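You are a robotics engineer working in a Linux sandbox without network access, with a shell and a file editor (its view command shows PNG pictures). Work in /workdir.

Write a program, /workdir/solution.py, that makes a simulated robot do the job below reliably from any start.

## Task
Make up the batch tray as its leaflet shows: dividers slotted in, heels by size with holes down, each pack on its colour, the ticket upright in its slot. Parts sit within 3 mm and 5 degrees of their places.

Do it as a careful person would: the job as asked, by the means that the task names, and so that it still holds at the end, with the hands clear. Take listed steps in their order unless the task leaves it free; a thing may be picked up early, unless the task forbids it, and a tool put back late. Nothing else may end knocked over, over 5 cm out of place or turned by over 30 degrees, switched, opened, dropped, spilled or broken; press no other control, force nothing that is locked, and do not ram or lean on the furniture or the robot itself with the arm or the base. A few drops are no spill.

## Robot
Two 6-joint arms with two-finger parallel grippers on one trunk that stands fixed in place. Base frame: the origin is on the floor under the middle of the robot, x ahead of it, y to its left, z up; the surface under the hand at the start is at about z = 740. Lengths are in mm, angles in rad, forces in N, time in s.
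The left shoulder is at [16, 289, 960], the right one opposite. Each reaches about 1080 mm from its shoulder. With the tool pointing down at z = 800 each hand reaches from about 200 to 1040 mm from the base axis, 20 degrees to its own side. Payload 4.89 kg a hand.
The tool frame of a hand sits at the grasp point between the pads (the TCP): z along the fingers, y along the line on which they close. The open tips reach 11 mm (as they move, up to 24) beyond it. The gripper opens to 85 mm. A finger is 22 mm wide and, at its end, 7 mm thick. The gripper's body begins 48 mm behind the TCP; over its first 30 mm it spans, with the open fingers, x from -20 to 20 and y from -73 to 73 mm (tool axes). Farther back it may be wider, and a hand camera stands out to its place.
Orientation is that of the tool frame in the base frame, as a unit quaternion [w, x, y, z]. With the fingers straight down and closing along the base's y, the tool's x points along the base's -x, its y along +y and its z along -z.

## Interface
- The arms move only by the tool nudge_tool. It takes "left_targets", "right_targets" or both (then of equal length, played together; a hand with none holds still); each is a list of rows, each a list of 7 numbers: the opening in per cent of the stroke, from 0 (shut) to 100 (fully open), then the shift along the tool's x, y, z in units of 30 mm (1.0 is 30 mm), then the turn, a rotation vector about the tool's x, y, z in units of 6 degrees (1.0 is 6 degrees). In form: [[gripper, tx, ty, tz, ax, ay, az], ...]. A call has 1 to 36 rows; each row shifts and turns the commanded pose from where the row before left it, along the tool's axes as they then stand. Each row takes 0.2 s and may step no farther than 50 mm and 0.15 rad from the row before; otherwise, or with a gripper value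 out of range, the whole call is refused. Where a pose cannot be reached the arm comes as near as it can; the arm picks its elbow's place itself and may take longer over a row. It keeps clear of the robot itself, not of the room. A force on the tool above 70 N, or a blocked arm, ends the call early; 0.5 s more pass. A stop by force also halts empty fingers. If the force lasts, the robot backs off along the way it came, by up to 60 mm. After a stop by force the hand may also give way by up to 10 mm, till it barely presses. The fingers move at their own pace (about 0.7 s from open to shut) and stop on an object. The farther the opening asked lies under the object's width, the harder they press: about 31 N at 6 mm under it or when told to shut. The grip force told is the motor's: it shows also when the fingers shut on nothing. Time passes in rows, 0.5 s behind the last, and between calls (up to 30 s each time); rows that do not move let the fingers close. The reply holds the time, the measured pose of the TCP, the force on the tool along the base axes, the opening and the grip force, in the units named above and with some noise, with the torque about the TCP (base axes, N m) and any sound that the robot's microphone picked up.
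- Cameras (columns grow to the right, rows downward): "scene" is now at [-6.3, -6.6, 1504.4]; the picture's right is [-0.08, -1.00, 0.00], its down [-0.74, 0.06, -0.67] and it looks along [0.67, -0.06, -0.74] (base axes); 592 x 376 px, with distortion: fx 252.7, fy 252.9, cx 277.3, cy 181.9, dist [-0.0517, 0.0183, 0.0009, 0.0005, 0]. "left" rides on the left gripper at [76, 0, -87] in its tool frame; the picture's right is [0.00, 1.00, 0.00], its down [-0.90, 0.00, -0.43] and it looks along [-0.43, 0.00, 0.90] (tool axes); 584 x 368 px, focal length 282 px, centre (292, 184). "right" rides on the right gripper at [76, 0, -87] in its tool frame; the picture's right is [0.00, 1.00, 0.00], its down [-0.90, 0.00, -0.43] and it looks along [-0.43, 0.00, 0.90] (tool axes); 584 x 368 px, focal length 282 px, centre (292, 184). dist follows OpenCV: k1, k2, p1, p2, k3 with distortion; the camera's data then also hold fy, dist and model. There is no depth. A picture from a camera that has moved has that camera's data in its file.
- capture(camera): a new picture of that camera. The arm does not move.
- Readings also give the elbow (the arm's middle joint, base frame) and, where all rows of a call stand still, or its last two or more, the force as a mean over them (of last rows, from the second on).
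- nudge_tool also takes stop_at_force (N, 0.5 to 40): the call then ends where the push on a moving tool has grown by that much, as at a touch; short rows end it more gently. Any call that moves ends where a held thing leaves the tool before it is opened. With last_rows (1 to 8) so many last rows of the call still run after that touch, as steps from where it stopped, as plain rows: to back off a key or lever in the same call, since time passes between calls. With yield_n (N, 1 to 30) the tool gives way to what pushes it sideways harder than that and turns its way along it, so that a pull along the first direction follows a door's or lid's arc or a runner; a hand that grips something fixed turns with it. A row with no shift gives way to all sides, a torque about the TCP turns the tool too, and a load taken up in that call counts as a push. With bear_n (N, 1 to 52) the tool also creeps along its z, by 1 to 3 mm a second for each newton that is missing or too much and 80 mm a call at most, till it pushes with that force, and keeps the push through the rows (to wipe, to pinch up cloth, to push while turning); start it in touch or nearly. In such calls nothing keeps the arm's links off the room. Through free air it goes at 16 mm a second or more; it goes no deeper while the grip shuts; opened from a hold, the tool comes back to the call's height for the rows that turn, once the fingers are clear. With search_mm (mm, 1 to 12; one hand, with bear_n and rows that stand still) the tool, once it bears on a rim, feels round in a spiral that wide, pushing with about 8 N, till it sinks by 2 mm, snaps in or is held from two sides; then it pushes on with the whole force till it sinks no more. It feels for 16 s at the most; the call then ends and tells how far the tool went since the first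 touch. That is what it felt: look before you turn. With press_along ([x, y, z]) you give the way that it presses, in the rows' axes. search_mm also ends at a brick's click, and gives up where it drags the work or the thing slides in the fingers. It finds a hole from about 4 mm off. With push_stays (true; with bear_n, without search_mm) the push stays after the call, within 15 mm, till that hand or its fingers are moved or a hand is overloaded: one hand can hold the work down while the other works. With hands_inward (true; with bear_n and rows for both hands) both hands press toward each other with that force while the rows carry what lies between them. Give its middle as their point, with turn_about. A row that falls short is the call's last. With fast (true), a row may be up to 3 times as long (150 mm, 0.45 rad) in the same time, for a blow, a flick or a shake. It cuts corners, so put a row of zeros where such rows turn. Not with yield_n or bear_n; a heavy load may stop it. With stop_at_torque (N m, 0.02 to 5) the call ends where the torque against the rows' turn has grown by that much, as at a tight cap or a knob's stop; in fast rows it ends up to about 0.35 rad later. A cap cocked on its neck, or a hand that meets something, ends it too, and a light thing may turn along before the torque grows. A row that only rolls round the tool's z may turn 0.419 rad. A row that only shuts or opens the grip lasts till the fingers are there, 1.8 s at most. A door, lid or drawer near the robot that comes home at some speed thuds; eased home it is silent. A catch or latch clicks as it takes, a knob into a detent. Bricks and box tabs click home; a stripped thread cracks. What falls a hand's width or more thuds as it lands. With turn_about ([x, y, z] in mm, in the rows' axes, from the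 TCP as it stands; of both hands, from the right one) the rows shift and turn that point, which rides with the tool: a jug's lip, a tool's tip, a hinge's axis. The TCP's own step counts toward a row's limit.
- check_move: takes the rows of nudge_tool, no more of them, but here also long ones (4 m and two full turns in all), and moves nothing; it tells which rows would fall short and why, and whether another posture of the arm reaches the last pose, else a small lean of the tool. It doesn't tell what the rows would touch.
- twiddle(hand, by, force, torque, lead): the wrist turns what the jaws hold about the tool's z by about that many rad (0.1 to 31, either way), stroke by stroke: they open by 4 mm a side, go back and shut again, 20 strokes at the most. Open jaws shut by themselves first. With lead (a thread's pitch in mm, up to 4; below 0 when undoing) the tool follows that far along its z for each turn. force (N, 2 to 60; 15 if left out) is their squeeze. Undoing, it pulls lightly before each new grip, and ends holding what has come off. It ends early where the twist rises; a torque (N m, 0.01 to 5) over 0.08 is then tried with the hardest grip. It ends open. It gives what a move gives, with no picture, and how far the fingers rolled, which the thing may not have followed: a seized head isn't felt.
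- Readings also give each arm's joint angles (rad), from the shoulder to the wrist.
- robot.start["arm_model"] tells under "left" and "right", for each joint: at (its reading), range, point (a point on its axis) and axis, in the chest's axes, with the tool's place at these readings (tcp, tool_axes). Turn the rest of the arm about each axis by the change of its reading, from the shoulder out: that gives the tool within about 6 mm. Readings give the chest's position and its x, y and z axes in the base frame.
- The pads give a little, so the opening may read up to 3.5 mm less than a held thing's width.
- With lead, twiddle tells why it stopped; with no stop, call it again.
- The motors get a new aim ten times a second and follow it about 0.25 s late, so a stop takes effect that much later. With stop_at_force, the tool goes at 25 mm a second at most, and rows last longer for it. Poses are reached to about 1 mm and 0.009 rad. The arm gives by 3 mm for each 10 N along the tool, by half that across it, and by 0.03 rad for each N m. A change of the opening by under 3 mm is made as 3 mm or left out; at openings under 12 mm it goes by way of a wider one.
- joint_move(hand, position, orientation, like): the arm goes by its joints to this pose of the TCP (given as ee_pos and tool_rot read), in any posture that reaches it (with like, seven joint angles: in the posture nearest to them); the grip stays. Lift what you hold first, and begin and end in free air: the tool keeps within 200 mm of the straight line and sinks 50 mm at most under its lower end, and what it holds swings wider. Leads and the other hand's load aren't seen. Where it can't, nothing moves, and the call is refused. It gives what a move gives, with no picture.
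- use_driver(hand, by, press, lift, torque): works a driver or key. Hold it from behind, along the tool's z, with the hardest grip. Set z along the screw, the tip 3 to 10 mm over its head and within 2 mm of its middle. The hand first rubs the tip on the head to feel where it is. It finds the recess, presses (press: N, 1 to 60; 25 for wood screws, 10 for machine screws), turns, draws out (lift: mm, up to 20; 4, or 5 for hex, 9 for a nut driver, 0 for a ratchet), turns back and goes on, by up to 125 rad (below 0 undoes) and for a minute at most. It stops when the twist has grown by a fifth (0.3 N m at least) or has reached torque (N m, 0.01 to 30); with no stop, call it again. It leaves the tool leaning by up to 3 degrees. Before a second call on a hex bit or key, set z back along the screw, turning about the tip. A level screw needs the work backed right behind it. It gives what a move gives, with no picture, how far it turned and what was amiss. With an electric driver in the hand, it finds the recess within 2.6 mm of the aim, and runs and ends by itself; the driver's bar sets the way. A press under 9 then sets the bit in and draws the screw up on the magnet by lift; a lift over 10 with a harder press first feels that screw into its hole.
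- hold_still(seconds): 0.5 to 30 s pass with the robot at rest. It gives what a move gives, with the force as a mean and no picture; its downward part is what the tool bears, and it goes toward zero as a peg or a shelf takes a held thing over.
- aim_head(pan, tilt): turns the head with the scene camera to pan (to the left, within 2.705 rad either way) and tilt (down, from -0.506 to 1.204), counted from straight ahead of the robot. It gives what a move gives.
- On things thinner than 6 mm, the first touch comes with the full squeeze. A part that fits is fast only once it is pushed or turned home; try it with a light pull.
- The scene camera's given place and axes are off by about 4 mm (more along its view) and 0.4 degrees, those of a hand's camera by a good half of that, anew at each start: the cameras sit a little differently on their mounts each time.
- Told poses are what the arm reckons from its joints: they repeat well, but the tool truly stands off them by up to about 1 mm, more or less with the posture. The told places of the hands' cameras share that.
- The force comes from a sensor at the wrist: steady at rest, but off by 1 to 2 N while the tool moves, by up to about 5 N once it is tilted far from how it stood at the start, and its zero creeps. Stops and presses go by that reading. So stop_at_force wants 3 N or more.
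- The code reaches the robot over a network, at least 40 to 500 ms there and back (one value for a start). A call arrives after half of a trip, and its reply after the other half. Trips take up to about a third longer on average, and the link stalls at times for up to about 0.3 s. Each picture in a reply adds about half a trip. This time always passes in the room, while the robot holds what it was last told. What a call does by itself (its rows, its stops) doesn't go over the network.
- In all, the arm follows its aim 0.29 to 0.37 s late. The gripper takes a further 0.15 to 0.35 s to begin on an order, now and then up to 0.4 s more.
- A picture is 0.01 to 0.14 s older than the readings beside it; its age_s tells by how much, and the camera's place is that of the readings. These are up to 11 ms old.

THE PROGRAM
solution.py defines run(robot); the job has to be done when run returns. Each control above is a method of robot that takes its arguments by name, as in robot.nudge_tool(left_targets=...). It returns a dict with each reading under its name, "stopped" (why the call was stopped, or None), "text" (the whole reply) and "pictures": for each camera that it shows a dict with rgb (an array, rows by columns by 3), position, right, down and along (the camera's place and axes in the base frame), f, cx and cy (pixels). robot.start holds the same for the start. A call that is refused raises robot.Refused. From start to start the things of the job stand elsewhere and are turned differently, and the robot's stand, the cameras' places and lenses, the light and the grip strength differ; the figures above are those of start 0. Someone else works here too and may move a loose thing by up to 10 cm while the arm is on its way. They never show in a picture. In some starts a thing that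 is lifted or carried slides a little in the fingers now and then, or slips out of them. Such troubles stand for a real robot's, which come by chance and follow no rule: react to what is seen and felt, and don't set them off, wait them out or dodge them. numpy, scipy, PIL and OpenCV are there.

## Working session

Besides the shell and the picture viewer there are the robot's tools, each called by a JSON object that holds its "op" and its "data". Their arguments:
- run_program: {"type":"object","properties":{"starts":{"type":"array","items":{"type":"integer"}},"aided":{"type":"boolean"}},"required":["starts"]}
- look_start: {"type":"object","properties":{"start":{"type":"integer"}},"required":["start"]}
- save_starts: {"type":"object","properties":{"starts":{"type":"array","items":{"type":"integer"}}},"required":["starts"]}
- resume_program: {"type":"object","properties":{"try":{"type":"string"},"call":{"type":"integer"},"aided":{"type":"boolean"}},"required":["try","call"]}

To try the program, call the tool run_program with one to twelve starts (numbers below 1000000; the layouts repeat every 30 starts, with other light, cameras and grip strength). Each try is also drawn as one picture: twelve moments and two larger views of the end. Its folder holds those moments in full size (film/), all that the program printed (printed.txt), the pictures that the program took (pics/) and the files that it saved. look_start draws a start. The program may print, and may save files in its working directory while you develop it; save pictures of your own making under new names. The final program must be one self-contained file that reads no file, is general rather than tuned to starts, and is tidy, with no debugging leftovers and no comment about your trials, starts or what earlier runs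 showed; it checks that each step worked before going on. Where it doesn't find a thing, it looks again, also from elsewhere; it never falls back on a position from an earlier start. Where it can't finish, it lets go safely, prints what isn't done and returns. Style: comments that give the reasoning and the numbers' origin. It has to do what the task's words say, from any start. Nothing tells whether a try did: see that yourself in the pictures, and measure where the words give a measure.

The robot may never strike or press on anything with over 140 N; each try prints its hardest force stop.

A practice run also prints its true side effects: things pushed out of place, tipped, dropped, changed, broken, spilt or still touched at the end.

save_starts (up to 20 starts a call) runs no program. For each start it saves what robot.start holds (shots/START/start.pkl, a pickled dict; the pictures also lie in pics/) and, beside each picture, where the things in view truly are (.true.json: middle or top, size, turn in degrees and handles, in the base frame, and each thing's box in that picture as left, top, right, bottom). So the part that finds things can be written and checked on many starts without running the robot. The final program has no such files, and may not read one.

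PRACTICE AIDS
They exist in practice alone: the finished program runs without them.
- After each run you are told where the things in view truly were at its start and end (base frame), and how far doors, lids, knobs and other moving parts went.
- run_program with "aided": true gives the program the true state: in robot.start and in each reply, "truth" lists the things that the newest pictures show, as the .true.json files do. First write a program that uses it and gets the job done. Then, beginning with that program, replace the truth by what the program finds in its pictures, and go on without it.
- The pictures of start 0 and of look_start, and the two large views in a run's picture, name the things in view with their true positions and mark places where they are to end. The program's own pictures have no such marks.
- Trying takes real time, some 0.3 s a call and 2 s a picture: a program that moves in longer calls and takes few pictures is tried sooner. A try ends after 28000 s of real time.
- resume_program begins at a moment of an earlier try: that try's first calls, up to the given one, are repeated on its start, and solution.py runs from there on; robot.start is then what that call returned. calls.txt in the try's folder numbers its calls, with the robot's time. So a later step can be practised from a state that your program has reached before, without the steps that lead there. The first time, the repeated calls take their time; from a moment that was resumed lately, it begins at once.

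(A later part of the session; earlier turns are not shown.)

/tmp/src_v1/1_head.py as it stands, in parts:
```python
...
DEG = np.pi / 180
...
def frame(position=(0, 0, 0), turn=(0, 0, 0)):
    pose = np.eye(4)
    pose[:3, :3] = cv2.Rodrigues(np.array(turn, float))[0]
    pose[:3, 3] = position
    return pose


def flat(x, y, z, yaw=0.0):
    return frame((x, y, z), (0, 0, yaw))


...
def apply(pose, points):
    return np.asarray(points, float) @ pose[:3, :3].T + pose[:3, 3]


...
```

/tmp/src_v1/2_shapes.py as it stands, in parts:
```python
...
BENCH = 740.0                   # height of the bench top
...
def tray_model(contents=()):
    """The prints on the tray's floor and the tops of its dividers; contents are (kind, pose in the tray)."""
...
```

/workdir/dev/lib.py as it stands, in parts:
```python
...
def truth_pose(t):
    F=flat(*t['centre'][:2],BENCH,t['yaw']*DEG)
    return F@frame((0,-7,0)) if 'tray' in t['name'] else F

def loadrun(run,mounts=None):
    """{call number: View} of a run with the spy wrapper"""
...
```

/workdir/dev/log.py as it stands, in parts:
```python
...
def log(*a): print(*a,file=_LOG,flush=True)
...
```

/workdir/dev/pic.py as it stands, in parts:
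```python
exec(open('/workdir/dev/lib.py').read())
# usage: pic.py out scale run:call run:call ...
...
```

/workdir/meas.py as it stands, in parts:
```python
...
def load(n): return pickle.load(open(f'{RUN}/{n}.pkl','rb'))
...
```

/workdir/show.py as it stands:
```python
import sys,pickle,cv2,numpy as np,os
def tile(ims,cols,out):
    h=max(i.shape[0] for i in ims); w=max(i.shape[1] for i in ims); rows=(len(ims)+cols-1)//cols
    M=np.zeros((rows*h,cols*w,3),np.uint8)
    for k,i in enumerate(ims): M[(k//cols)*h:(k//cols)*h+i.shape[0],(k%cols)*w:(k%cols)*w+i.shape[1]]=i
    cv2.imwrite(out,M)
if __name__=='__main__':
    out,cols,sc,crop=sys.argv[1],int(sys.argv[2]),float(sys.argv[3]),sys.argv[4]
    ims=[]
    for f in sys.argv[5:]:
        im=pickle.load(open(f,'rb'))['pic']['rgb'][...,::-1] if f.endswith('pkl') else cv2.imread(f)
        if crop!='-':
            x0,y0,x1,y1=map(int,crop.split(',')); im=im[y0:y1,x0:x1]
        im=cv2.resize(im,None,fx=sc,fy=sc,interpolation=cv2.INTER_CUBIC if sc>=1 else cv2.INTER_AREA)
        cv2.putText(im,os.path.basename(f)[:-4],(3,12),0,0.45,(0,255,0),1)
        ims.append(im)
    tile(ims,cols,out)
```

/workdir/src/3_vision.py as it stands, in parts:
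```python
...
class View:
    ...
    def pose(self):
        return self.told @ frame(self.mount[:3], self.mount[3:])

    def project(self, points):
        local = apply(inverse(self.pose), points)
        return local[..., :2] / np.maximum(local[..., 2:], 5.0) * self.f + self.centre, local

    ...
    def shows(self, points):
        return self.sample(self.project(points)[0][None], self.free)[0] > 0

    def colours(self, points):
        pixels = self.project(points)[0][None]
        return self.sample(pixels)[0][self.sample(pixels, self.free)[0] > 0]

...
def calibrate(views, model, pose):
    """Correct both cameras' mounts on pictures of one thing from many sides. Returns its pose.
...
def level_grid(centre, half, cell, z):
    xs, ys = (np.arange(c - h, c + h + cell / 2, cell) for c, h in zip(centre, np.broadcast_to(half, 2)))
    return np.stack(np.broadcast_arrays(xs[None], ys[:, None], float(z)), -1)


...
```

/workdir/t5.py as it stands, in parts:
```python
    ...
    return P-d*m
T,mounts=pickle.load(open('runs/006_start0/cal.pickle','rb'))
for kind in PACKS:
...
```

{"op": "run_program", "data": {"starts": [61,66,67,68,69,71,75,77,79,81,84,86], "aided": true}}

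```text
start 61: the program ran to its end; ended at 38 s after 22 calls; force stops 0; side effects: none; picture: runs/012_start61/film.png
truly, at the start (base frame, mm): wooden batch tray middle [707.0, -110.0, 754.0], turned -90.0 degrees; small bare heel middle [622.0, -439.0, 748.0], turned 100.0 degrees; small bare heel middle [901.0, 251.0, 748.0], turned 88.0 degrees; banded pack of grey covers middle [532.0, -361.0, 751.0], turned 65.0 degrees; medium bare heel middle [697.0, 421.0, 749.0], turned -81.0 degrees; medium bare heel middle [626.0, -524.0, 749.0], turned 30.0 degrees; banded pack of white covers middle [850.0, -395.0, 751.0], turned 134.0 degrees; large bare heel middle [812.0, -551.0, 751.0], turned 165.0 degrees; large bare heel middle [725.0, 296.0, 751.0], turned -90.0 degrees; banded pack of red covers middle [708.0, -384.0, 751.0], turned -82.0 degrees; long divider middle [681.0, 197.0, 757.0], turned -1.0 degrees; short divider middle [680.0, 137.0, 757.0], turned -1.0 degrees; long divider middle [680.0, 167.0, 757.0], turned -1.0 degrees; short divider middle [679.0, 107.0, 757.0], turned -1.0 degrees; yellow batch ticket middle [894.0, 49.0, 775.0], turned -84.0 degrees; divider rack middle [680.0, 152.0, 747.0], turned -91.0 degrees
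truly, at the end (base frame, mm): wooden batch tray middle [707.0, -110.0, 754.0], turned -90.0 degrees; small bare heel middle [622.0, -439.0, 748.0], turned 100.0 degrees; small bare heel middle [901.0, 251.0, 748.0], turned 88.0 degrees; banded pack of grey covers middle [532.0, -361.0, 751.0], turned 65.0 degrees; medium bare heel middle [626.0, -524.0, 749.0], turned 30.0 degrees; banded pack of white covers middle [850.0, -395.0, 751.0], turned 134.0 degrees; large bare heel middle [812.0, -551.0, 751.0], turned 165.0 degrees; banded pack of red covers middle [708.0, -384.0, 751.0], turned -82.0 degrees; long divider middle [681.0, 197.0, 757.0], turned -1.0 degrees; short divider middle [680.0, 137.0, 757.0], turned -1.0 degrees; long divider middle [680.0, 167.0, 757.0], turned -1.0 degrees; short divider middle [679.0, 107.0, 757.0], turned -1.0 degrees; yellow batch ticket middle [894.0, 49.0, 775.0], turned -84.0 degrees; ticket stand middle [894.0, 49.0, 751.0], turned -84.0 degrees; divider rack middle [680.0, 152.0, 747.0], turned -91.0 degrees; batch leaflet middle [1062.0, -157.0, 873.0], turned -92.0 degrees

start 66: the program ran to its end; ended at 38 s after 22 calls; force stops 0; side effects: none; picture: runs/012_start66/film.png
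truly, at the start (base frame, mm): wooden batch tray middle [782.0, -2.0, 754.0], turned -86.0 degrees; small bare heel middle [654.0, -310.0, 748.0], turned -157.0 degrees; small bare heel middle [914.0, 420.0, 748.0], turned 156.0 degrees; banded pack of grey covers middle [729.0, -289.0, 751.0], turned 95.0 degrees; medium bare heel middle [701.0, 416.0, 749.0], turned 91.0 degrees; medium bare heel middle [684.0, -437.0, 749.0], turned 26.0 degrees; banded pack of white covers middle [956.0, -289.0, 751.0], turned 145.0 degrees; large bare heel middle [972.0, -418.0, 751.0], turned -55.0 degrees; large bare heel middle [814.0, 407.0, 751.0], turned -66.0 degrees; banded pack of red covers middle [830.0, -284.0, 751.0], turned -77.0 degrees; long divider middle [828.0, 306.0, 757.0], turned -1.0 degrees; short divider middle [827.0, 246.0, 757.0], turned -1.0 degrees; long divider middle [828.0, 276.0, 757.0], turned -1.0 degrees; short divider middle [826.0, 216.0, 757.0], turned -1.0 degrees; yellow batch ticket middle [975.0, 53.0, 775.0], turned -110.0 degrees; feed plate middle [760.0, -560.0, 761.0], turned 0.0 degrees
truly, at the end (base frame, mm): wooden batch tray middle [782.0, -2.0, 754.0], turned -86.0 degrees; small bare heel middle [654.0, -310.0, 748.0], turned -157.0 degrees; banded pack of grey covers middle [729.0, -289.0, 751.0], turned 95.0 degrees; medium bare heel middle [684.0, -437.0, 749.0], turned 26.0 degrees; banded pack of white covers middle [956.0, -289.0, 751.0], turned 145.0 degrees; large bare heel middle [972.0, -418.0, 751.0], turned -55.0 degrees; banded pack of red covers middle [830.0, -284.0, 751.0], turned -77.0 degrees; long divider middle [828.0, 306.0, 757.0], turned -1.0 degrees; short divider middle [827.0, 246.0,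 757.0], turned -1.0 degrees; long divider middle [828.0, 276.0, 757.0], turned -1.0 degrees; short divider middle [826.0, 216.0, 757.0], turned -1.0 degrees; yellow batch ticket middle [975.0, 53.0, 775.0], turned -110.0 degrees; ticket stand middle [975.0, 53.0, 751.0], turned -110.0 degrees; divider rack middle [827.0, 261.0, 747.0], turned -91.0 degrees; batch leaflet middle [1141.0, 8.0, 873.0], turned -96.0 degrees; star nut middle [663.0, -700.0, 749.0], turned -90.0 degrees

start 67: the program ran to its end; ended at 41 s after 22 calls; force stops 0; side effects: none; picture: runs/012_start67/film.png
truly, at the start (base frame, mm): wooden batch tray middle [590.0, -23.0, 754.0], turned -89.0 degrees; small bare heel middle [522.0, -466.0, 748.0], turned -124.0 degrees; small bare heel middle [727.0, 365.0, 748.0], turned -138.0 degrees; banded pack of grey covers middle [697.0, -269.0, 751.0], turned -7.0 degrees; medium bare heel middle [526.0, 392.0, 749.0], turned 55.0 degrees; medium bare heel middle [655.0, -391.0, 749.0], turned 89.0 degrees; banded pack of white covers middle [839.0, -345.0, 751.0], turned -102.0 degrees; large bare heel middle [746.0, -414.0, 751.0], turned 96.0 degrees; large bare heel middle [632.0, 410.0, 751.0], turned -5.0 degrees; banded pack of red covers middle [538.0, -281.0, 751.0], turned -175.0 degrees; long divider middle [624.0, 294.0, 757.0], turned -3.0 degrees; short divider middle [620.0, 234.0, 757.0], turned -3.0 degrees; long divider middle [622.0, 264.0, 757.0], turned -3.0 degrees; short divider middle [619.0, 204.0, 757.0], turned -3.0 degrees; yellow batch ticket middle [767.0, 116.0, 775.0], turned -77.0 degrees; divider rack middle [621.0, 249.0, 747.0], turned -93.0 degrees
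truly, at the end (base frame, mm): wooden batch tray middle [590.0, -23.0, 754.0], turned -89.0 degrees; small bare heel middle [522.0, -466.0, 748.0], turned -124.0 degrees; small bare heel middle [727.0, 365.0, 748.0], turned -138.0 degrees; banded pack of grey covers middle [697.0, -269.0, 751.0], turned -7.0 degrees; medium bare heel middle [526.0, 392.0, 749.0], turned 55.0 degrees; medium bare heel middle [655.0, -391.0, 749.0], turned 89.0 degrees; banded pack of white covers middle [839.0, -345.0, 751.0], turned -102.0 degrees; large bare heel middle [746.0, -414.0, 751.0], turned 96.0 degrees; large bare heel middle [632.0, 410.0, 751.0], turned -5.0 degrees; banded pack of red covers middle [538.0, -281.0, 751.0], turned -175.0 degrees; long divider middle [624.0, 294.0, 757.0], turned -3.0 degrees; short divider middle [620.0, 234.0, 757.0], turned -3.0 degrees; long divider middle [622.0, 264.0, 757.0], turned -3.0 degrees; short divider middle [619.0, 204.0, 757.0], turned -3.0 degrees; yellow batch ticket middle [767.0, 116.0, 775.0], turned -77.0 degrees; ticket stand middle [767.0, 116.0, 751.0], turned -77.0 degrees

start 68: the program ran to its end; ended at 45 s after 22 calls; force stops 0; side effects: none; picture: runs/012_start68/film.png
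truly, at the start (base frame, mm): wooden batch tray middle [743.0, 56.0, 754.0], turned -87.0 degrees; small bare heel middle [620.0, -400.0, 748.0], turned -51.0 degrees; small bare heel middle [1016.0, 476.0, 748.0], turned -95.0 degrees; banded pack of grey covers middle [630.0, -228.0, 751.0], turned 9.0 degrees; medium bare heel middle [619.0, 509.0, 749.0], turned -33.0 degrees; medium bare heel middle [726.0, -364.0, 749.0], turned -80.0 degrees; banded pack of white covers middle [877.0, -210.0, 751.0], turned -32.0 degrees; large bare heel middle [822.0, -375.0, 751.0], turned 76.0 degrees; large bare heel middle [780.0, 434.0, 751.0], turned -84.0 degrees; banded pack of red covers middle [751.0, -232.0, 751.0], turned -86.0 degrees; long divider middle [748.0, 352.0, 757.0], turned 1.0 degrees; short divider middle [750.0, 292.0, 757.0], turned 1.0 degrees; long divider middle [749.0, 322.0, 757.0], turned 1.0 degrees; short divider middle [751.0, 262.0, 757.0], turned 1.0 degrees; yellow batch ticket middle [928.0, 36.0, 775.0], turned -96.0 degrees; divider rack middle [750.0, 307.0, 747.0], turned -89.0 degrees
truly, at the end (base frame, mm): wooden batch tray middle [743.0, 56.0, 754.0], turned -87.0 degrees; small bare heel middle [620.0, -400.0, 748.0], turned -51.0 degrees; small bare heel middle [1016.0, 476.0, 748.0], turned -95.0 degrees; banded pack of grey covers middle [630.0, -228.0, 751.0], turned 9.0 degrees; medium bare heel middle [726.0, -364.0, 749.0], turned -80.0 degrees; banded pack of white covers middle [877.0, -210.0, 751.0], turned -32.0 degrees; large bare heel middle [822.0, -375.0, 751.0], turned 76.0 degrees; large bare heel middle [780.0, 434.0, 751.0], turned -84.0 degrees; banded pack of red covers middle [751.0, -232.0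, 751.0], turned -86.0 degrees; long divider middle [748.0, 352.0, 757.0], turned 1.0 degrees; short divider middle [750.0, 292.0, 757.0], turned 1.0 degrees; long divider middle [749.0, 322.0, 757.0], turned 1.0 degrees; short divider middle [751.0, 262.0, 757.0], turned 1.0 degrees; yellow batch ticket middle [928.0, 36.0, 775.0], turned -96.0 degrees; ticket stand middle [928.0, 36.0, 751.0], turned -96.0 degrees; divider rack middle [750.0, 307.0, 747.0], turned -89.0 degrees

start 69: the program ran to its end; ended at 40 s after 22 calls; force stops 0; side effects: none; picture: runs/012_start69/film.png
truly, at the start (base frame, mm): wooden batch tray middle [757.0, 40.0, 754.0], turned -90.0 degrees; small bare heel middle [664.0, -380.0, 748.0], turned -4.0 degrees; small bare heel middle [905.0, 465.0, 748.0], turned -172.0 degrees; banded pack of grey covers middle [582.0, 93.0, 751.0], turned -88.0 degrees; medium bare heel middle [663.0, 529.0, 749.0], turned 180.0 degrees; medium bare heel middle [856.0, -337.0, 749.0], turned 87.0 degrees; banded pack of white covers middle [988.0, -287.0, 751.0], turned -166.0 degrees; large bare heel middle [783.0, -339.0, 751.0], turned 101.0 degrees; large bare heel middle [670.0, 353.0, 751.0], turned -6.0 degrees; banded pack of red covers middle [786.0, -214.0, 751.0], turned 7.0 degrees; long divider middle [880.0, 353.0, 757.0], turned -6.0 degrees; short divider middle [874.0, 293.0, 757.0], turned -6.0 degrees; long divider middle [877.0, 323.0, 757.0], turned -6.0 degrees; short divider middle [871.0, 264.0, 757.0], turned -6.0 degrees; yellow batch ticket middle [954.0, 37.0, 775.0], turned -92.0 degrees; feed plate middle [710.0, -510.0, 761.0], turned 0.0 degrees
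truly, at the end (base frame, mm): wooden batch tray middle [757.0, 40.0, 754.0], turned -90.0 degrees; small bare heel middle [664.0, -380.0, 748.0], turned -4.0 degrees; banded pack of grey covers middle [582.0, 93.0, 751.0], turned -88.0 degrees; medium bare heel middle [856.0, -337.0, 749.0], turned 87.0 degrees; banded pack of white covers middle [988.0, -287.0, 751.0], turned -166.0 degrees; large bare heel middle [783.0, -339.0, 751.0], turned 101.0 degrees; large bare heel middle [670.0, 353.0, 751.0], turned -6.0 degrees; banded pack of red covers middle [786.0, -214.0, 751.0], turned 7.0 degrees; long divider middle [880.0, 353.0, 757.0], turned -6.0 degrees; short divider middle [874.0, 293.0, 757.0], turned -6.0 degrees; long divider middle [877.0, 323.0, 757.0], turned -6.0 degrees; short divider middle [871.0, 264.0, 757.0], turned -6.0 degrees; yellow batch ticket middle [954.0, 37.0, 775.0], turned -92.0 degrees; ticket stand middle [954.0, 37.0, 751.0], turned -92.0 degrees; divider rack middle [876.0, 308.0, 747.0], turned -96.0 degrees; batch leaflet middle [1111.0, 20.0, 873.0], turned -90.0 degrees

start 71: the program ran to its end; ended at 38 s after 22 calls; force stops 0; side effects: none; picture: runs/012_start71/film.png
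truly, at the start (base frame, mm): wooden batch tray middle [644.0, 65.0, 754.0], turned -90.0 degrees; small bare heel middle [518.0, -321.0, 748.0], turned -115.0 degrees; small bare heel middle [807.0, 414.0, 748.0], turned 22.0 degrees; banded pack of grey covers middle [553.0, -193.0, 751.0], turned 38.0 degrees; medium bare heel middle [573.0, 463.0, 749.0], turned 12.0 degrees; medium bare heel middle [524.0, -418.0, 749.0], turned -53.0 degrees; banded pack of white covers middle [870.0, -255.0, 751.0], turned 103.0 degrees; large bare heel middle [807.0, -398.0, 751.0], turned 40.0 degrees; large bare heel middle [666.0, 448.0, 751.0], turned 40.0 degrees; banded pack of red covers middle [713.0, -210.0, 751.0], turned -77.0 degrees; long divider middle [655.0, 350.0, 757.0], turned 0.0 degrees; short divider middle [655.0, 290.0, 757.0], turned 0.0 degrees; long divider middle [655.0, 320.0, 757.0], turned 0.0 degrees; short divider middle [655.0, 260.0, 757.0], turned 0.0 degrees; yellow batch ticket middle [826.0, 112.0, 775.0], turned -74.0 degrees; divider rack middle [655.0, 305.0, 747.0], turned -90.0 degrees
truly, at the end (base frame, mm): wooden batch tray middle [644.0, 65.0, 754.0], turned -90.0 degrees; small bare heel middle [518.0, -321.0, 748.0], turned -115.0 degrees; small bare heel middle [807.0, 414.0, 748.0], turned 22.0 degrees; banded pack of grey covers middle [553.0, -193.0, 751.0], turned 38.0 degrees; medium bare heel middle [573.0, 463.0, 749.0], turned 12.0 degrees; medium bare heel middle [524.0, -418.0, 749.0], turned -53.0 degrees; banded pack of white covers middle [870.0, -255.0, 751.0], turned 103.0 degrees; large bare heel middle [807.0, -398.0, 751.0], turned 40.0 degrees; large bare heel middle [666.0, 448.0, 751.0], turned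 40.0 degrees; banded pack of red covers middle [713.0, -210.0, 751.0], turned -77.0 degrees; long divider middle [655.0, 350.0, 757.0], turned 0.0 degrees; short divider middle [655.0, 290.0, 757.0], turned 0.0 degrees; long divider middle [655.0, 320.0, 757.0], turned 0.0 degrees; short divider middle [655.0, 260.0, 757.0], turned 0.0 degrees; yellow batch ticket middle [826.0, 112.0, 775.0], turned -74.0 degrees; ticket stand middle [825.0, 112.0, 751.0], turned -74.0 degrees

start 75: the program ran to its end; ended at 38 s after 22 calls; force stops 0; side effects: none; picture: runs/012_start75/film.png
truly, at the start (base frame, mm): wooden batch tray middle [717.0, -66.0, 754.0], turned -80.0 degrees; small bare heel middle [604.0, -464.0, 748.0], turned 86.0 degrees; small bare heel middle [925.0, 359.0, 748.0], turned 95.0 degrees; banded pack of grey covers middle [665.0, -379.0, 751.0], turned 177.0 degrees; medium bare heel middle [605.0, 241.0, 749.0], turned 89.0 degrees; medium bare heel middle [677.0, -513.0, 749.0], turned -49.0 degrees; banded pack of white covers middle [1006.0, -334.0, 751.0], turned -30.0 degrees; large bare heel middle [863.0, -510.0, 751.0], turned -104.0 degrees; large bare heel middle [718.0, 403.0, 751.0], turned 147.0 degrees; banded pack of red covers middle [801.0, -374.0, 751.0], turned 67.0 degrees; long divider middle [816.0, 242.0, 757.0], turned -2.0 degrees; short divider middle [814.0, 182.0, 757.0], turned -2.0 degrees; long divider middle [815.0, 212.0, 757.0], turned -2.0 degrees; short divider middle [813.0, 152.0, 757.0], turned -2.0 degrees; yellow batch ticket middle [929.0, 5.0, 775.0], turned -88.0 degrees; feed plate middle [710.0, -610.0, 761.0], turned 0.0 degrees
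truly, at the end (base frame, mm): wooden batch tray middle [717.0, -66.0, 754.0], turned -80.0 degrees; small bare heel middle [604.0, -464.0, 748.0], turned 86.0 degrees; banded pack of grey covers middle [665.0, -379.0, 751.0], turned 177.0 degrees; medium bare heel middle [605.0, 241.0, 749.0], turned 89.0 degrees; medium bare heel middle [677.0, -513.0, 749.0], turned -49.0 degrees; banded pack of white covers middle [1006.0, -334.0, 751.0], turned -30.0 degrees; large bare heel middle [863.0, -510.0, 751.0], turned -104.0 degrees; banded pack of red covers middle [801.0, -374.0, 751.0], turned 67.0 degrees; long divider middle [816.0, 242.0, 757.0], turned -2.0 degrees; short divider middle [814.0, 182.0, 757.0], turned -2.0 degrees; long divider middle [815.0, 212.0, 757.0], turned -2.0 degrees; short divider middle [813.0, 152.0, 757.0], turned -2.0 degrees; yellow batch ticket middle [929.0, 5.0, 775.0], turned -88.0 degrees; ticket stand middle [929.0, 5.0, 751.0], turned -88.0 degrees; divider rack middle [815.0, 197.0, 747.0], turned -92.0 degrees; batch leaflet middle [1066.0, -35.0, 873.0], turned -90.0 degrees

start 77: the program ran to its end; ended at 38 s after 22 calls; force stops 0; side effects: none; picture: runs/012_start77/film.png
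truly, at the start (base frame, mm): wooden batch tray middle [673.0, 78.0, 754.0], turned 1.0 degrees; small bare heel middle [639.0, -435.0, 748.0], turned 94.0 degrees; small bare heel middle [876.0, 414.0, 748.0], turned -65.0 degrees; banded pack of grey covers middle [570.0, -260.0, 751.0], turned -19.0 degrees; medium bare heel middle [542.0, 484.0, 749.0], turned 146.0 degrees; medium bare heel middle [693.0, -363.0, 749.0], turned 23.0 degrees; banded pack of white covers middle [905.0, -179.0, 751.0], turned -163.0 degrees; large bare heel middle [864.0, -314.0, 751.0], turned -72.0 degrees; large bare heel middle [669.0, 478.0, 751.0], turned -141.0 degrees; banded pack of red covers middle [704.0, -154.0, 751.0], turned -74.0 degrees; long divider middle [688.0, 341.0, 757.0], turned -2.0 degrees; short divider middle [686.0, 281.0, 757.0], turned -2.0 degrees; long divider middle [687.0, 311.0, 757.0], turned -2.0 degrees; short divider middle [686.0, 251.0, 757.0], turned -2.0 degrees; yellow batch ticket middle [880.0, 140.0, 775.0], turned -90.0 degrees; divider rack middle [687.0, 296.0, 747.0], turned -92.0 degrees
truly, at the end (base frame, mm): wooden batch tray middle [673.0, 78.0, 754.0], turned 1.0 degrees; small bare heel middle [639.0, -435.0, 748.0], turned 94.0 degrees; small bare heel middle [876.0, 414.0, 748.0], turned -65.0 degrees; banded pack of grey covers middle [570.0, -260.0, 751.0], turned -19.0 degrees; medium bare heel middle [542.0, 484.0, 749.0], turned 146.0 degrees; medium bare heel middle [693.0, -363.0, 749.0], turned 23.0 degrees; banded pack of white covers middle [905.0, -179.0, 751.0], turned -163.0 degrees; large bare heel middle [864.0, -314.0, 751.0], turned -72.0 degrees; large bare heel middle [669.0, 478.0, 751.0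], turned -141.0 degrees; banded pack of red covers middle [704.0, -154.0, 751.0], turned -74.0 degrees; long divider middle [688.0, 341.0, 757.0], turned -2.0 degrees; short divider middle [686.0, 281.0, 757.0], turned -2.0 degrees; long divider middle [687.0, 311.0, 757.0], turned -2.0 degrees; short divider middle [686.0, 251.0, 757.0], turned -2.0 degrees; yellow batch ticket middle [880.0, 140.0, 775.0], turned -90.0 degrees; divider rack middle [687.0, 296.0, 747.0], turned -92.0 degrees

start 79: the program ran to its end; ended at 40 s after 22 calls; force stops 0; side effects: none; picture: runs/012_start79/film.png
truly, at the start (base frame, mm): wooden batch tray middle [778.0, 46.0, 754.0], turned -100.0 degrees; small bare heel middle [684.0, -342.0, 748.0], turned 15.0 degrees; small bare heel middle [1005.0, 426.0, 748.0], turned 47.0 degrees; banded pack of grey covers middle [753.0, -228.0, 751.0], turned -8.0 degrees; medium bare heel middle [676.0, 467.0, 749.0], turned -99.0 degrees; medium bare heel middle [824.0, -322.0, 749.0], turned 74.0 degrees; banded pack of white covers middle [989.0, -33.0, 751.0], turned -94.0 degrees; large bare heel middle [898.0, -210.0, 751.0], turned 66.0 degrees; large bare heel middle [756.0, 439.0, 751.0], turned -157.0 degrees; banded pack of red covers middle [959.0, -346.0, 751.0], turned 7.0 degrees; long divider middle [805.0, 350.0, 757.0], turned 0.0 degrees; short divider middle [805.0, 290.0, 757.0], turned 0.0 degrees; long divider middle [805.0, 320.0, 757.0], turned 0.0 degrees; short divider middle [805.0, 260.0, 757.0], turned 0.0 degrees; yellow batch ticket middle [992.0, 174.0, 775.0], turned -100.0 degrees; divider rack middle [805.0, 305.0, 747.0], turned -90.0 degrees
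truly, at the end (base frame, mm): wooden batch tray middle [778.0, 46.0, 754.0], turned -100.0 degrees; small bare heel middle [684.0, -342.0, 748.0], turned 15.0 degrees; banded pack of grey covers middle [753.0, -228.0, 751.0], turned -8.0 degrees; medium bare heel middle [824.0, -322.0, 749.0], turned 74.0 degrees; banded pack of white covers middle [989.0, -33.0, 751.0], turned -94.0 degrees; large bare heel middle [898.0, -210.0, 751.0], turned 66.0 degrees; banded pack of red covers middle [959.0, -346.0, 751.0], turned 7.0 degrees; long divider middle [805.0, 350.0, 757.0], turned 0.0 degrees; short divider middle [805.0, 290.0, 757.0], turned 0.0 degrees; long divider middle [805.0, 320.0, 757.0], turned 0.0 degrees; short divider middle [805.0, 260.0, 757.0], turned 0.0 degrees; yellow batch ticket middle [992.0, 174.0, 775.0], turned -100.0 degrees; divider rack middle [805.0, 305.0, 747.0], turned -90.0 degrees; ticket stand middle [991.0, 174.0, 751.0], turned -100.0 degrees; batch leaflet middle [1174.0, 11.0, 873.0], turned -90.0 degrees; star nut middle [663.0, -650.0, 749.0], turned -90.0 degrees

start 81: the program ran to its end; ended at 42 s after 22 calls; force stops 0; side effects: none; picture: runs/012_start81/film.png
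truly, at the start (base frame, mm): wooden batch tray middle [777.0, 115.0, 754.0], turned -90.0 degrees; small bare heel middle [670.0, -368.0, 748.0], turned -94.0 degrees; small bare heel middle [884.0, 485.0, 748.0], turned -121.0 degrees; banded pack of grey covers middle [697.0, -191.0, 751.0], turned -99.0 degrees; medium bare heel middle [666.0, 516.0, 749.0], turned 136.0 degrees; medium bare heel middle [811.0, -333.0, 749.0], turned -165.0 degrees; banded pack of white covers middle [964.0, -221.0, 751.0], turned 27.0 degrees; large bare heel middle [990.0, -328.0, 751.0], turned 40.0 degrees; large bare heel middle [776.0, 462.0, 751.0], turned 41.0 degrees; banded pack of red covers middle [821.0, -191.0, 751.0], turned -99.0 degrees; long divider middle [805.0, 400.0, 757.0], turned 0.0 degrees; short divider middle [805.0, 340.0, 757.0], turned 0.0 degrees; long divider middle [805.0, 370.0, 757.0], turned 0.0 degrees; short divider middle [805.0, 310.0, 757.0], turned 0.0 degrees; yellow batch ticket middle [951.0, 156.0, 775.0], turned -87.0 degrees; feed plate middle [760.0, -460.0, 761.0], turned 0.0 degrees
truly, at the end (base frame, mm): wooden batch tray middle [777.0, 115.0, 754.0], turned -90.0 degrees; small bare heel middle [670.0, -368.0, 748.0], turned -94.0 degrees; banded pack of grey covers middle [697.0, -191.0, 751.0], turned -99.0 degrees; medium bare heel middle [666.0, 516.0, 749.0], turned 136.0 degrees; medium bare heel middle [811.0, -333.0, 749.0], turned -165.0 degrees; banded pack of white covers middle [964.0, -221.0, 751.0], turned 27.0 degrees; large bare heel middle [990.0, -328.0, 751.0], turned 40.0 degrees; large bare heel middle [776.0, 462.0, 751.0], turned 41.0 degrees; banded pack of red covers middle [821.0, -191.0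, 751.0], turned -99.0 degrees; long divider middle [805.0, 400.0, 757.0], turned 0.0 degrees; short divider middle [805.0, 340.0, 757.0], turned 0.0 degrees; long divider middle [805.0, 370.0, 757.0], turned 0.0 degrees; short divider middle [805.0, 310.0, 757.0], turned 0.0 degrees; yellow batch ticket middle [951.0, 156.0, 775.0], turned -87.0 degrees; ticket stand middle [951.0, 156.0, 751.0], turned -87.0 degrees; divider rack middle [805.0, 355.0, 747.0], turned -90.0 degrees

start 84: the program ran to its end; ended at 41 s after 22 calls; force stops 0; side effects: none; picture: runs/012_start84/film.png
truly, at the start (base frame, mm): wooden batch tray middle [760.0, 48.0, 754.0], turned 100.0 degrees; small bare heel middle [725.0, -421.0, 748.0], turned 123.0 degrees; small bare heel middle [843.0, 404.0, 748.0], turned -24.0 degrees; banded pack of grey covers middle [684.0, -273.0, 751.0], turned 122.0 degrees; medium bare heel middle [740.0, 560.0, 749.0], turned 59.0 degrees; medium bare heel middle [808.0, -427.0, 749.0], turned 157.0 degrees; banded pack of white covers middle [939.0, -273.0, 751.0], turned -130.0 degrees; large bare heel middle [940.0, -399.0, 751.0], turned -59.0 degrees; large bare heel middle [766.0, 462.0, 751.0], turned 7.0 degrees; banded pack of red covers middle [801.0, -243.0, 751.0], turned -74.0 degrees; long divider middle [805.0, 350.0, 757.0], turned 0.0 degrees; short divider middle [805.0, 290.0, 757.0], turned 0.0 degrees; long divider middle [805.0, 320.0, 757.0], turned 0.0 degrees; short divider middle [805.0, 260.0, 757.0], turned 0.0 degrees; yellow batch ticket middle [989.0, 202.0, 775.0], turned -90.0 degrees; divider rack middle [805.0, 305.0, 747.0], turned -90.0 degrees
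truly, at the end (base frame, mm): wooden batch tray middle [760.0, 48.0, 754.0], turned 100.0 degrees; small bare heel middle [725.0, -421.0, 748.0], turned 123.0 degrees; banded pack of grey covers middle [684.0, -273.0, 751.0], turned 122.0 degrees; medium bare heel middle [808.0, -427.0, 749.0], turned 157.0 degrees; banded pack of white covers middle [939.0, -273.0, 751.0], turned -130.0 degrees; large bare heel middle [940.0, -399.0, 751.0], turned -59.0 degrees; banded pack of red covers middle [801.0, -243.0, 751.0], turned -74.0 degrees; long divider middle [805.0, 350.0, 757.0], turned 0.0 degrees; short divider middle [805.0, 290.0, 757.0], turned 0.0 degrees; long divider middle [805.0, 320.0, 757.0], turned 0.0 degrees; short divider middle [805.0, 260.0, 757.0], turned 0.0 degrees; yellow batch ticket middle [989.0, 202.0, 775.0], turned -90.0 degrees; divider rack middle [805.0, 305.0, 747.0], turned -90.0 degrees; ticket stand middle [989.0, 202.0, 751.0], turned -90.0 degrees; batch leaflet middle [1149.0, 71.0, 873.0], turned -92.0 degrees; star nut middle [663.0, -650.0, 749.0], turned -90.0 degrees

start 86: the program ran to its end; ended at 40 s after 22 calls; force stops 0; side effects: none; picture: runs/012_start86/film.png
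truly, at the start (base frame, mm): wooden batch tray middle [689.0, 106.0, 754.0], turned 91.0 degrees; small bare heel middle [559.0, -377.0, 748.0], turned -145.0 degrees; small bare heel middle [865.0, 482.0, 748.0], turned 157.0 degrees; banded pack of grey covers middle [582.0, -247.0, 751.0], turned -109.0 degrees; medium bare heel middle [570.0, 346.0, 749.0], turned 41.0 degrees; medium bare heel middle [741.0, -337.0, 749.0], turned 174.0 degrees; banded pack of white covers middle [897.0, -176.0, 751.0], turned -106.0 degrees; large bare heel middle [828.0, -331.0, 751.0], turned -112.0 degrees; large bare heel middle [694.0, 517.0, 751.0], turned 92.0 degrees; banded pack of red covers middle [726.0, -167.0, 751.0], turned -88.0 degrees; long divider middle [780.0, 415.0, 757.0], turned 6.0 degrees; short divider middle [786.0, 356.0, 757.0], turned 6.0 degrees; long divider middle [783.0, 385.0, 757.0], turned 6.0 degrees; short divider middle [789.0, 326.0, 757.0], turned 6.0 degrees; yellow batch ticket middle [894.0, 218.0, 775.0], turned -81.0 degrees; divider rack middle [785.0, 371.0, 747.0], turned -84.0 degrees
truly, at the end (base frame, mm): wooden batch tray middle [689.0, 106.0, 754.0], turned 91.0 degrees; small bare heel middle [559.0, -377.0, 748.0], turned -145.0 degrees; small bare heel middle [865.0, 482.0, 748.0], turned 157.0 degrees; banded pack of grey covers middle [582.0, -247.0, 751.0], turned -109.0 degrees; medium bare heel middle [570.0, 346.0, 749.0], turned 41.0 degrees; medium bare heel middle [741.0, -337.0, 749.0], turned 174.0 degrees; banded pack of white covers middle [897.0, -176.0, 751.0], turned -106.0 degrees; large bare heel middle [828.0, -331.0, 751.0], turned -112.0 degrees; large bare heel middle [694.0, 517.0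, 751.0], turned 92.0 degrees; banded pack of red covers middle [726.0, -167.0, 751.0], turned -88.0 degrees; long divider middle [780.0, 415.0, 757.0], turned 6.0 degrees; short divider middle [786.0, 356.0, 757.0], turned 6.0 degrees; long divider middle [783.0, 385.0, 757.0], turned 6.0 degrees; short divider middle [789.0, 326.0, 757.0], turned 6.0 degrees; yellow batch ticket middle [894.0, 218.0, 775.0], turned -81.0 degrees; ticket stand middle [894.0, 218.0, 751.0], turned -81.0 degrees
```

```bash
cd /workdir && cat > t8.py <<'EOF'
exec(open('dev/lib.py').read())
ims=[]
for s in sys.argv[1:]:
    r=f'runs/012_start{s}'
    tray,mounts=pickle.load(open(r+'/cal.pickle','rb'))
    V=list(loadrun(r,mounts).values())
    row=[]
    for v in V[:4]:
        red,green,blue=np.moveaxis(np.log(cv2.GaussianBlur(v.image,(0,0),0.8)+8),2,0)
        grid=level_grid((700,0),(200,520),10,BENCH).reshape(-1,3)
        ref=np.log(np.median(v.colours(grid),0)+8)
        a=red-blue-(ref[0]-ref[2]); b=red-green-(ref[0]-ref[1])
        ok=(a>-0.2)&(b<0.2)
        im=v.rgb[...,::-1].copy(); im[~ok]=(im[~ok]*0.5+np.array([255,0,0])*.5); im[v.free==0]=0
        cv2.putText(im,'%s %.2f %.2f'%(s,ref[0]-ref[2],ref[0]-ref[1]),(3,14),0,.5,(0,255,0),1)
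        row.append(cv2.resize(im,None,fx=.75,fy=.75,interpolation=cv2.INTER_AREA))
    ims.append(np.hstack(row))
cv2.imwrite('v/a.png',np.vstack(ims))
EOF
python3 t8.py 61 67 71 79 84
```

```text
(no output)
```

View /workdir/v/a.png

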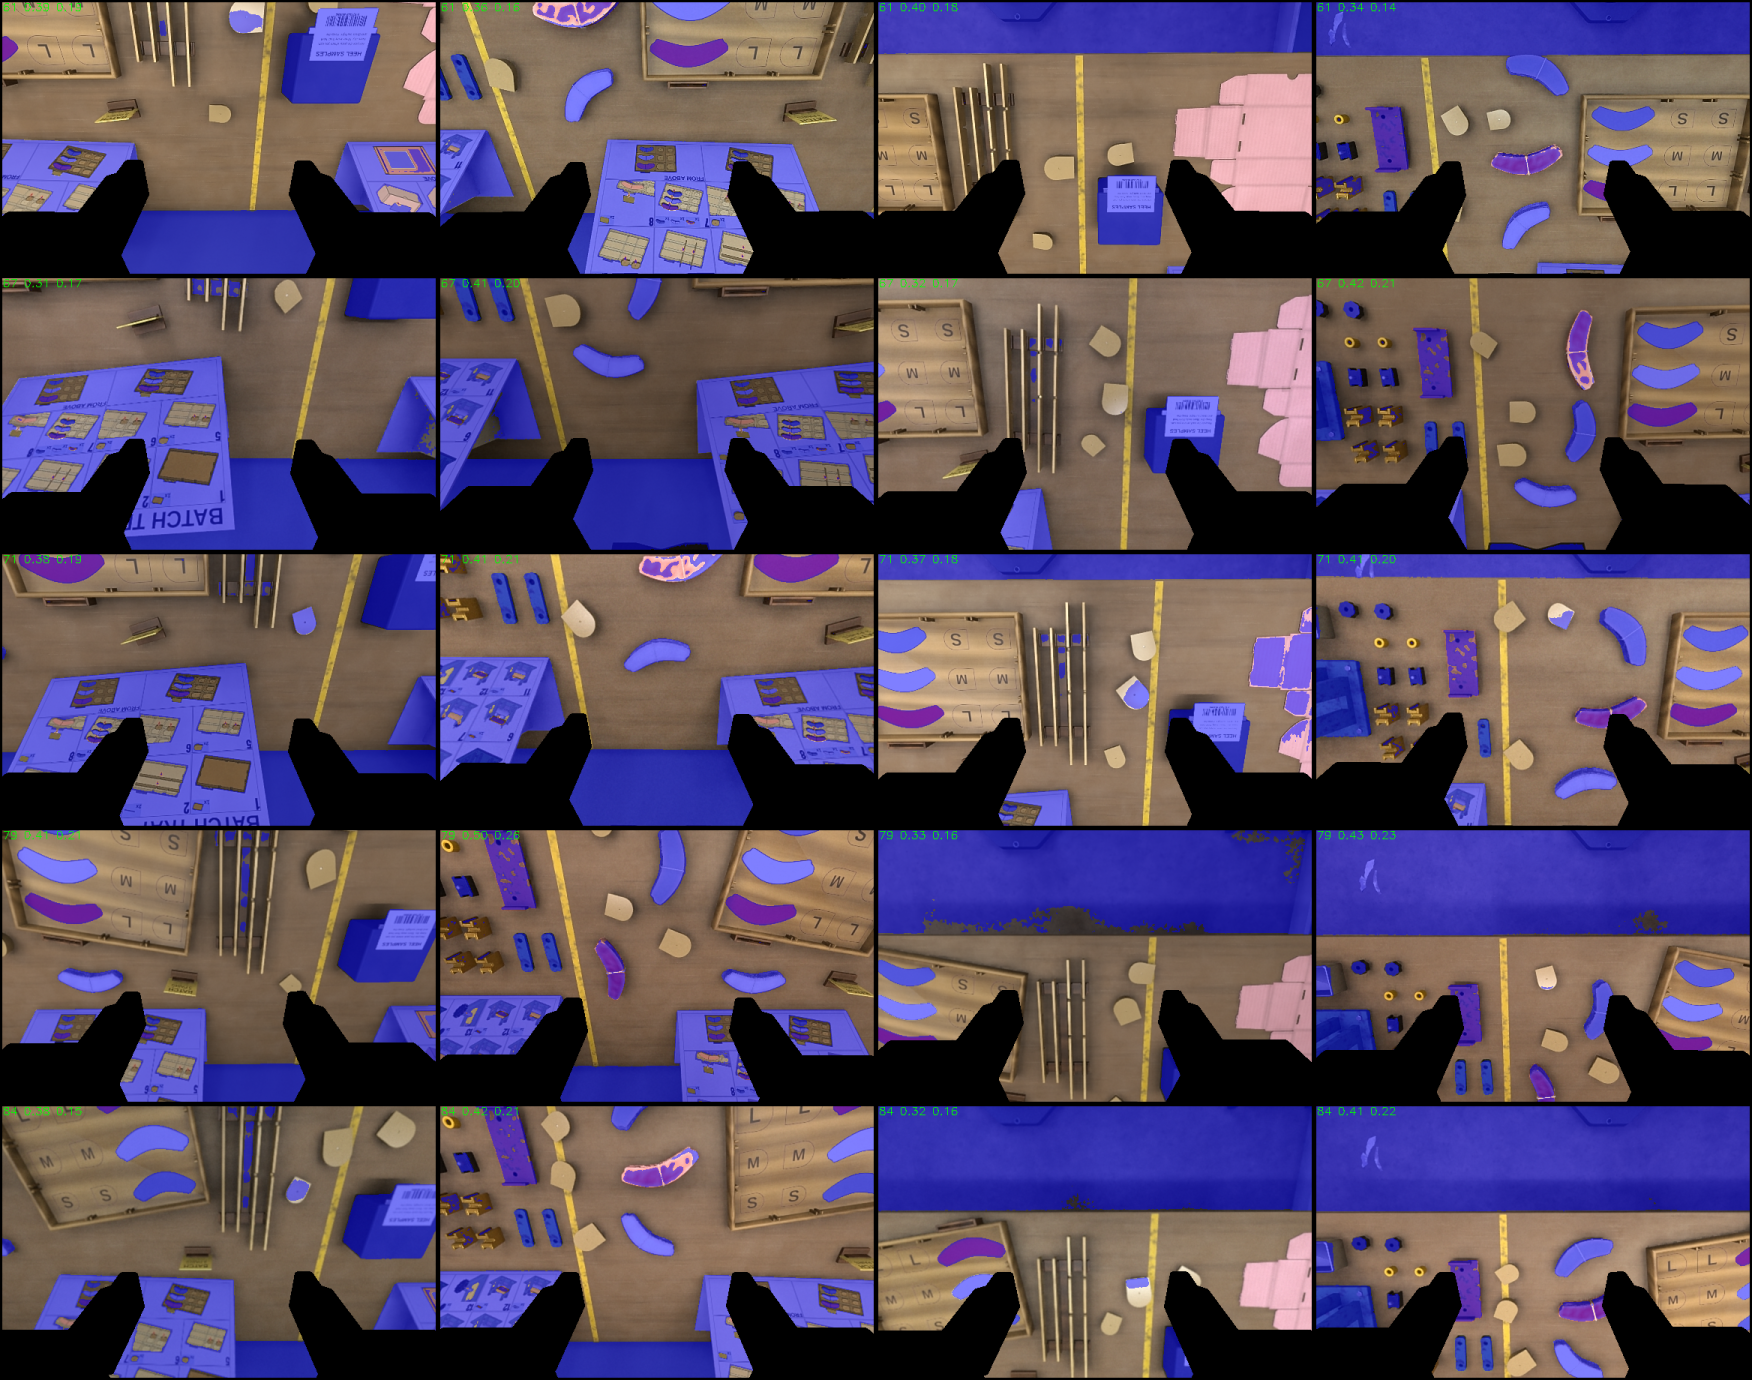

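```bash
cd /workdir && cat > t9.py <<'EOF'
exec(open('dev/lib.py').read())
def cal(r):
    V=loadrun(r); vs=list(V.values())[:10]
    t=[t for v in vs for t in v.truth if 'tray' in t['name']][0]
    tray,mounts=calibrate(vs,tray_model(),truth_pose(t))
    pickle.dump((tray,mounts),open(r+'/cal.pickle','wb')); return tray,mounts
for s in (31,32,33,34,35,37): cal(f'runs/011_start{s}')
def ortho(v,F,hx,hy,px=5):
    xs=np.arange(-hx,hx,1/px); ys=np.arange(hy,-hy,-1/px)
    g=np.stack(np.broadcast_arrays(xs[None],ys[:,None],0.),-1)
    p=v.project(apply(F,g))[0].astype(np.float32)
    im=cv2.remap(np.ascontiguousarray(v.rgb[...,::-1]),p[...,0],p[...,1],cv2.INTER_CUBIC)
    for x in range(-int(hx)//10*10,int(hx)+1,10): cv2.line(im,(int((x+hx)*px),0),(int((x+hx)*px),6 if x%50 else 14),(0,255,0),1)
    for y in range(-int(hy)//10*10,int(hy)+1,10): cv2.line(im,(0,int((hy-y)*px)),(6 if y%50 else 14,int((hy-y)*px)),(0,255,0),1)
    return im
r='runs/011_start32'; tray,mounts=pickle.load(open(r+'/cal.pickle','rb')); V=loadrun(r,mounts)
print({t['name']:(t['centre'],t['size'],t['yaw']) for v in V.values() for t in v.truth if 'rack' in t['name'] or 'stand' in t['name']})
rack=flat(617,254,BENCH,-2*DEG)
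ims=[]
for k,v in V.items():
    if k>90 and v.shows(apply(rack,[(-85,0,10),(-85,50,10),(-85,-50,10)])).all(): print(k,np.round(v.pose[:3,3]),end=' ')
k=max([k for k,v in V.items() if k>90 and v.shows(apply(rack,[(-85,0,10),(-85,50,10),(-85,-50,10)])).all()],key=lambda k:-np.linalg.norm(V[k].pose[:3,3]-apply(rack,(-85,0,10))))
print('use',k)
a=ortho(V[k],rack@frame((0,0,14)),120,65,4)
tray0,m0=pickle.load(open('runs/010_start30/cal.pickle','rb')); W=loadrun('runs/010_start30',m0)
b=cv2.resize(np.ascontiguousarray(W[169].rgb[130:260,90:420,::-1]),None,fx=2.9,fy=2.9,interpolation=cv2.INTER_CUBIC)
c=cv2.resize(np.ascontiguousarray(V[64].rgb[0:130,130:460,::-1]),None,fx=2.9,fy=2.9,interpolation=cv2.INTER_CUBIC) if 64 in V else b
kk=[k for k in V if 70<k<85]; print(kk)
c=cv2.resize(np.ascontiguousarray(V[kk[1]].rgb[0:130,130:460,::-1]),None,fx=2.9,fy=2.9,interpolation=cv2.INTER_CUBIC)
cv2.imwrite('v/a.png',np.vstack([a[:,:957],b[:,:957],c[:,:957]]))
EOF
python3 t9.py
```

```text
{'divider rack': ([617.0, 255.0, 747.0], [110.0, 214.0, 15.0], -92.0), 'ticket stand': ([766.0, 61.0, 751.0], [60.0, 40.0, 22.0], -77.0)}
96 [535. 452. 936.] 173 [497.  45. 934.] use 96
[76, 78, 82]
```

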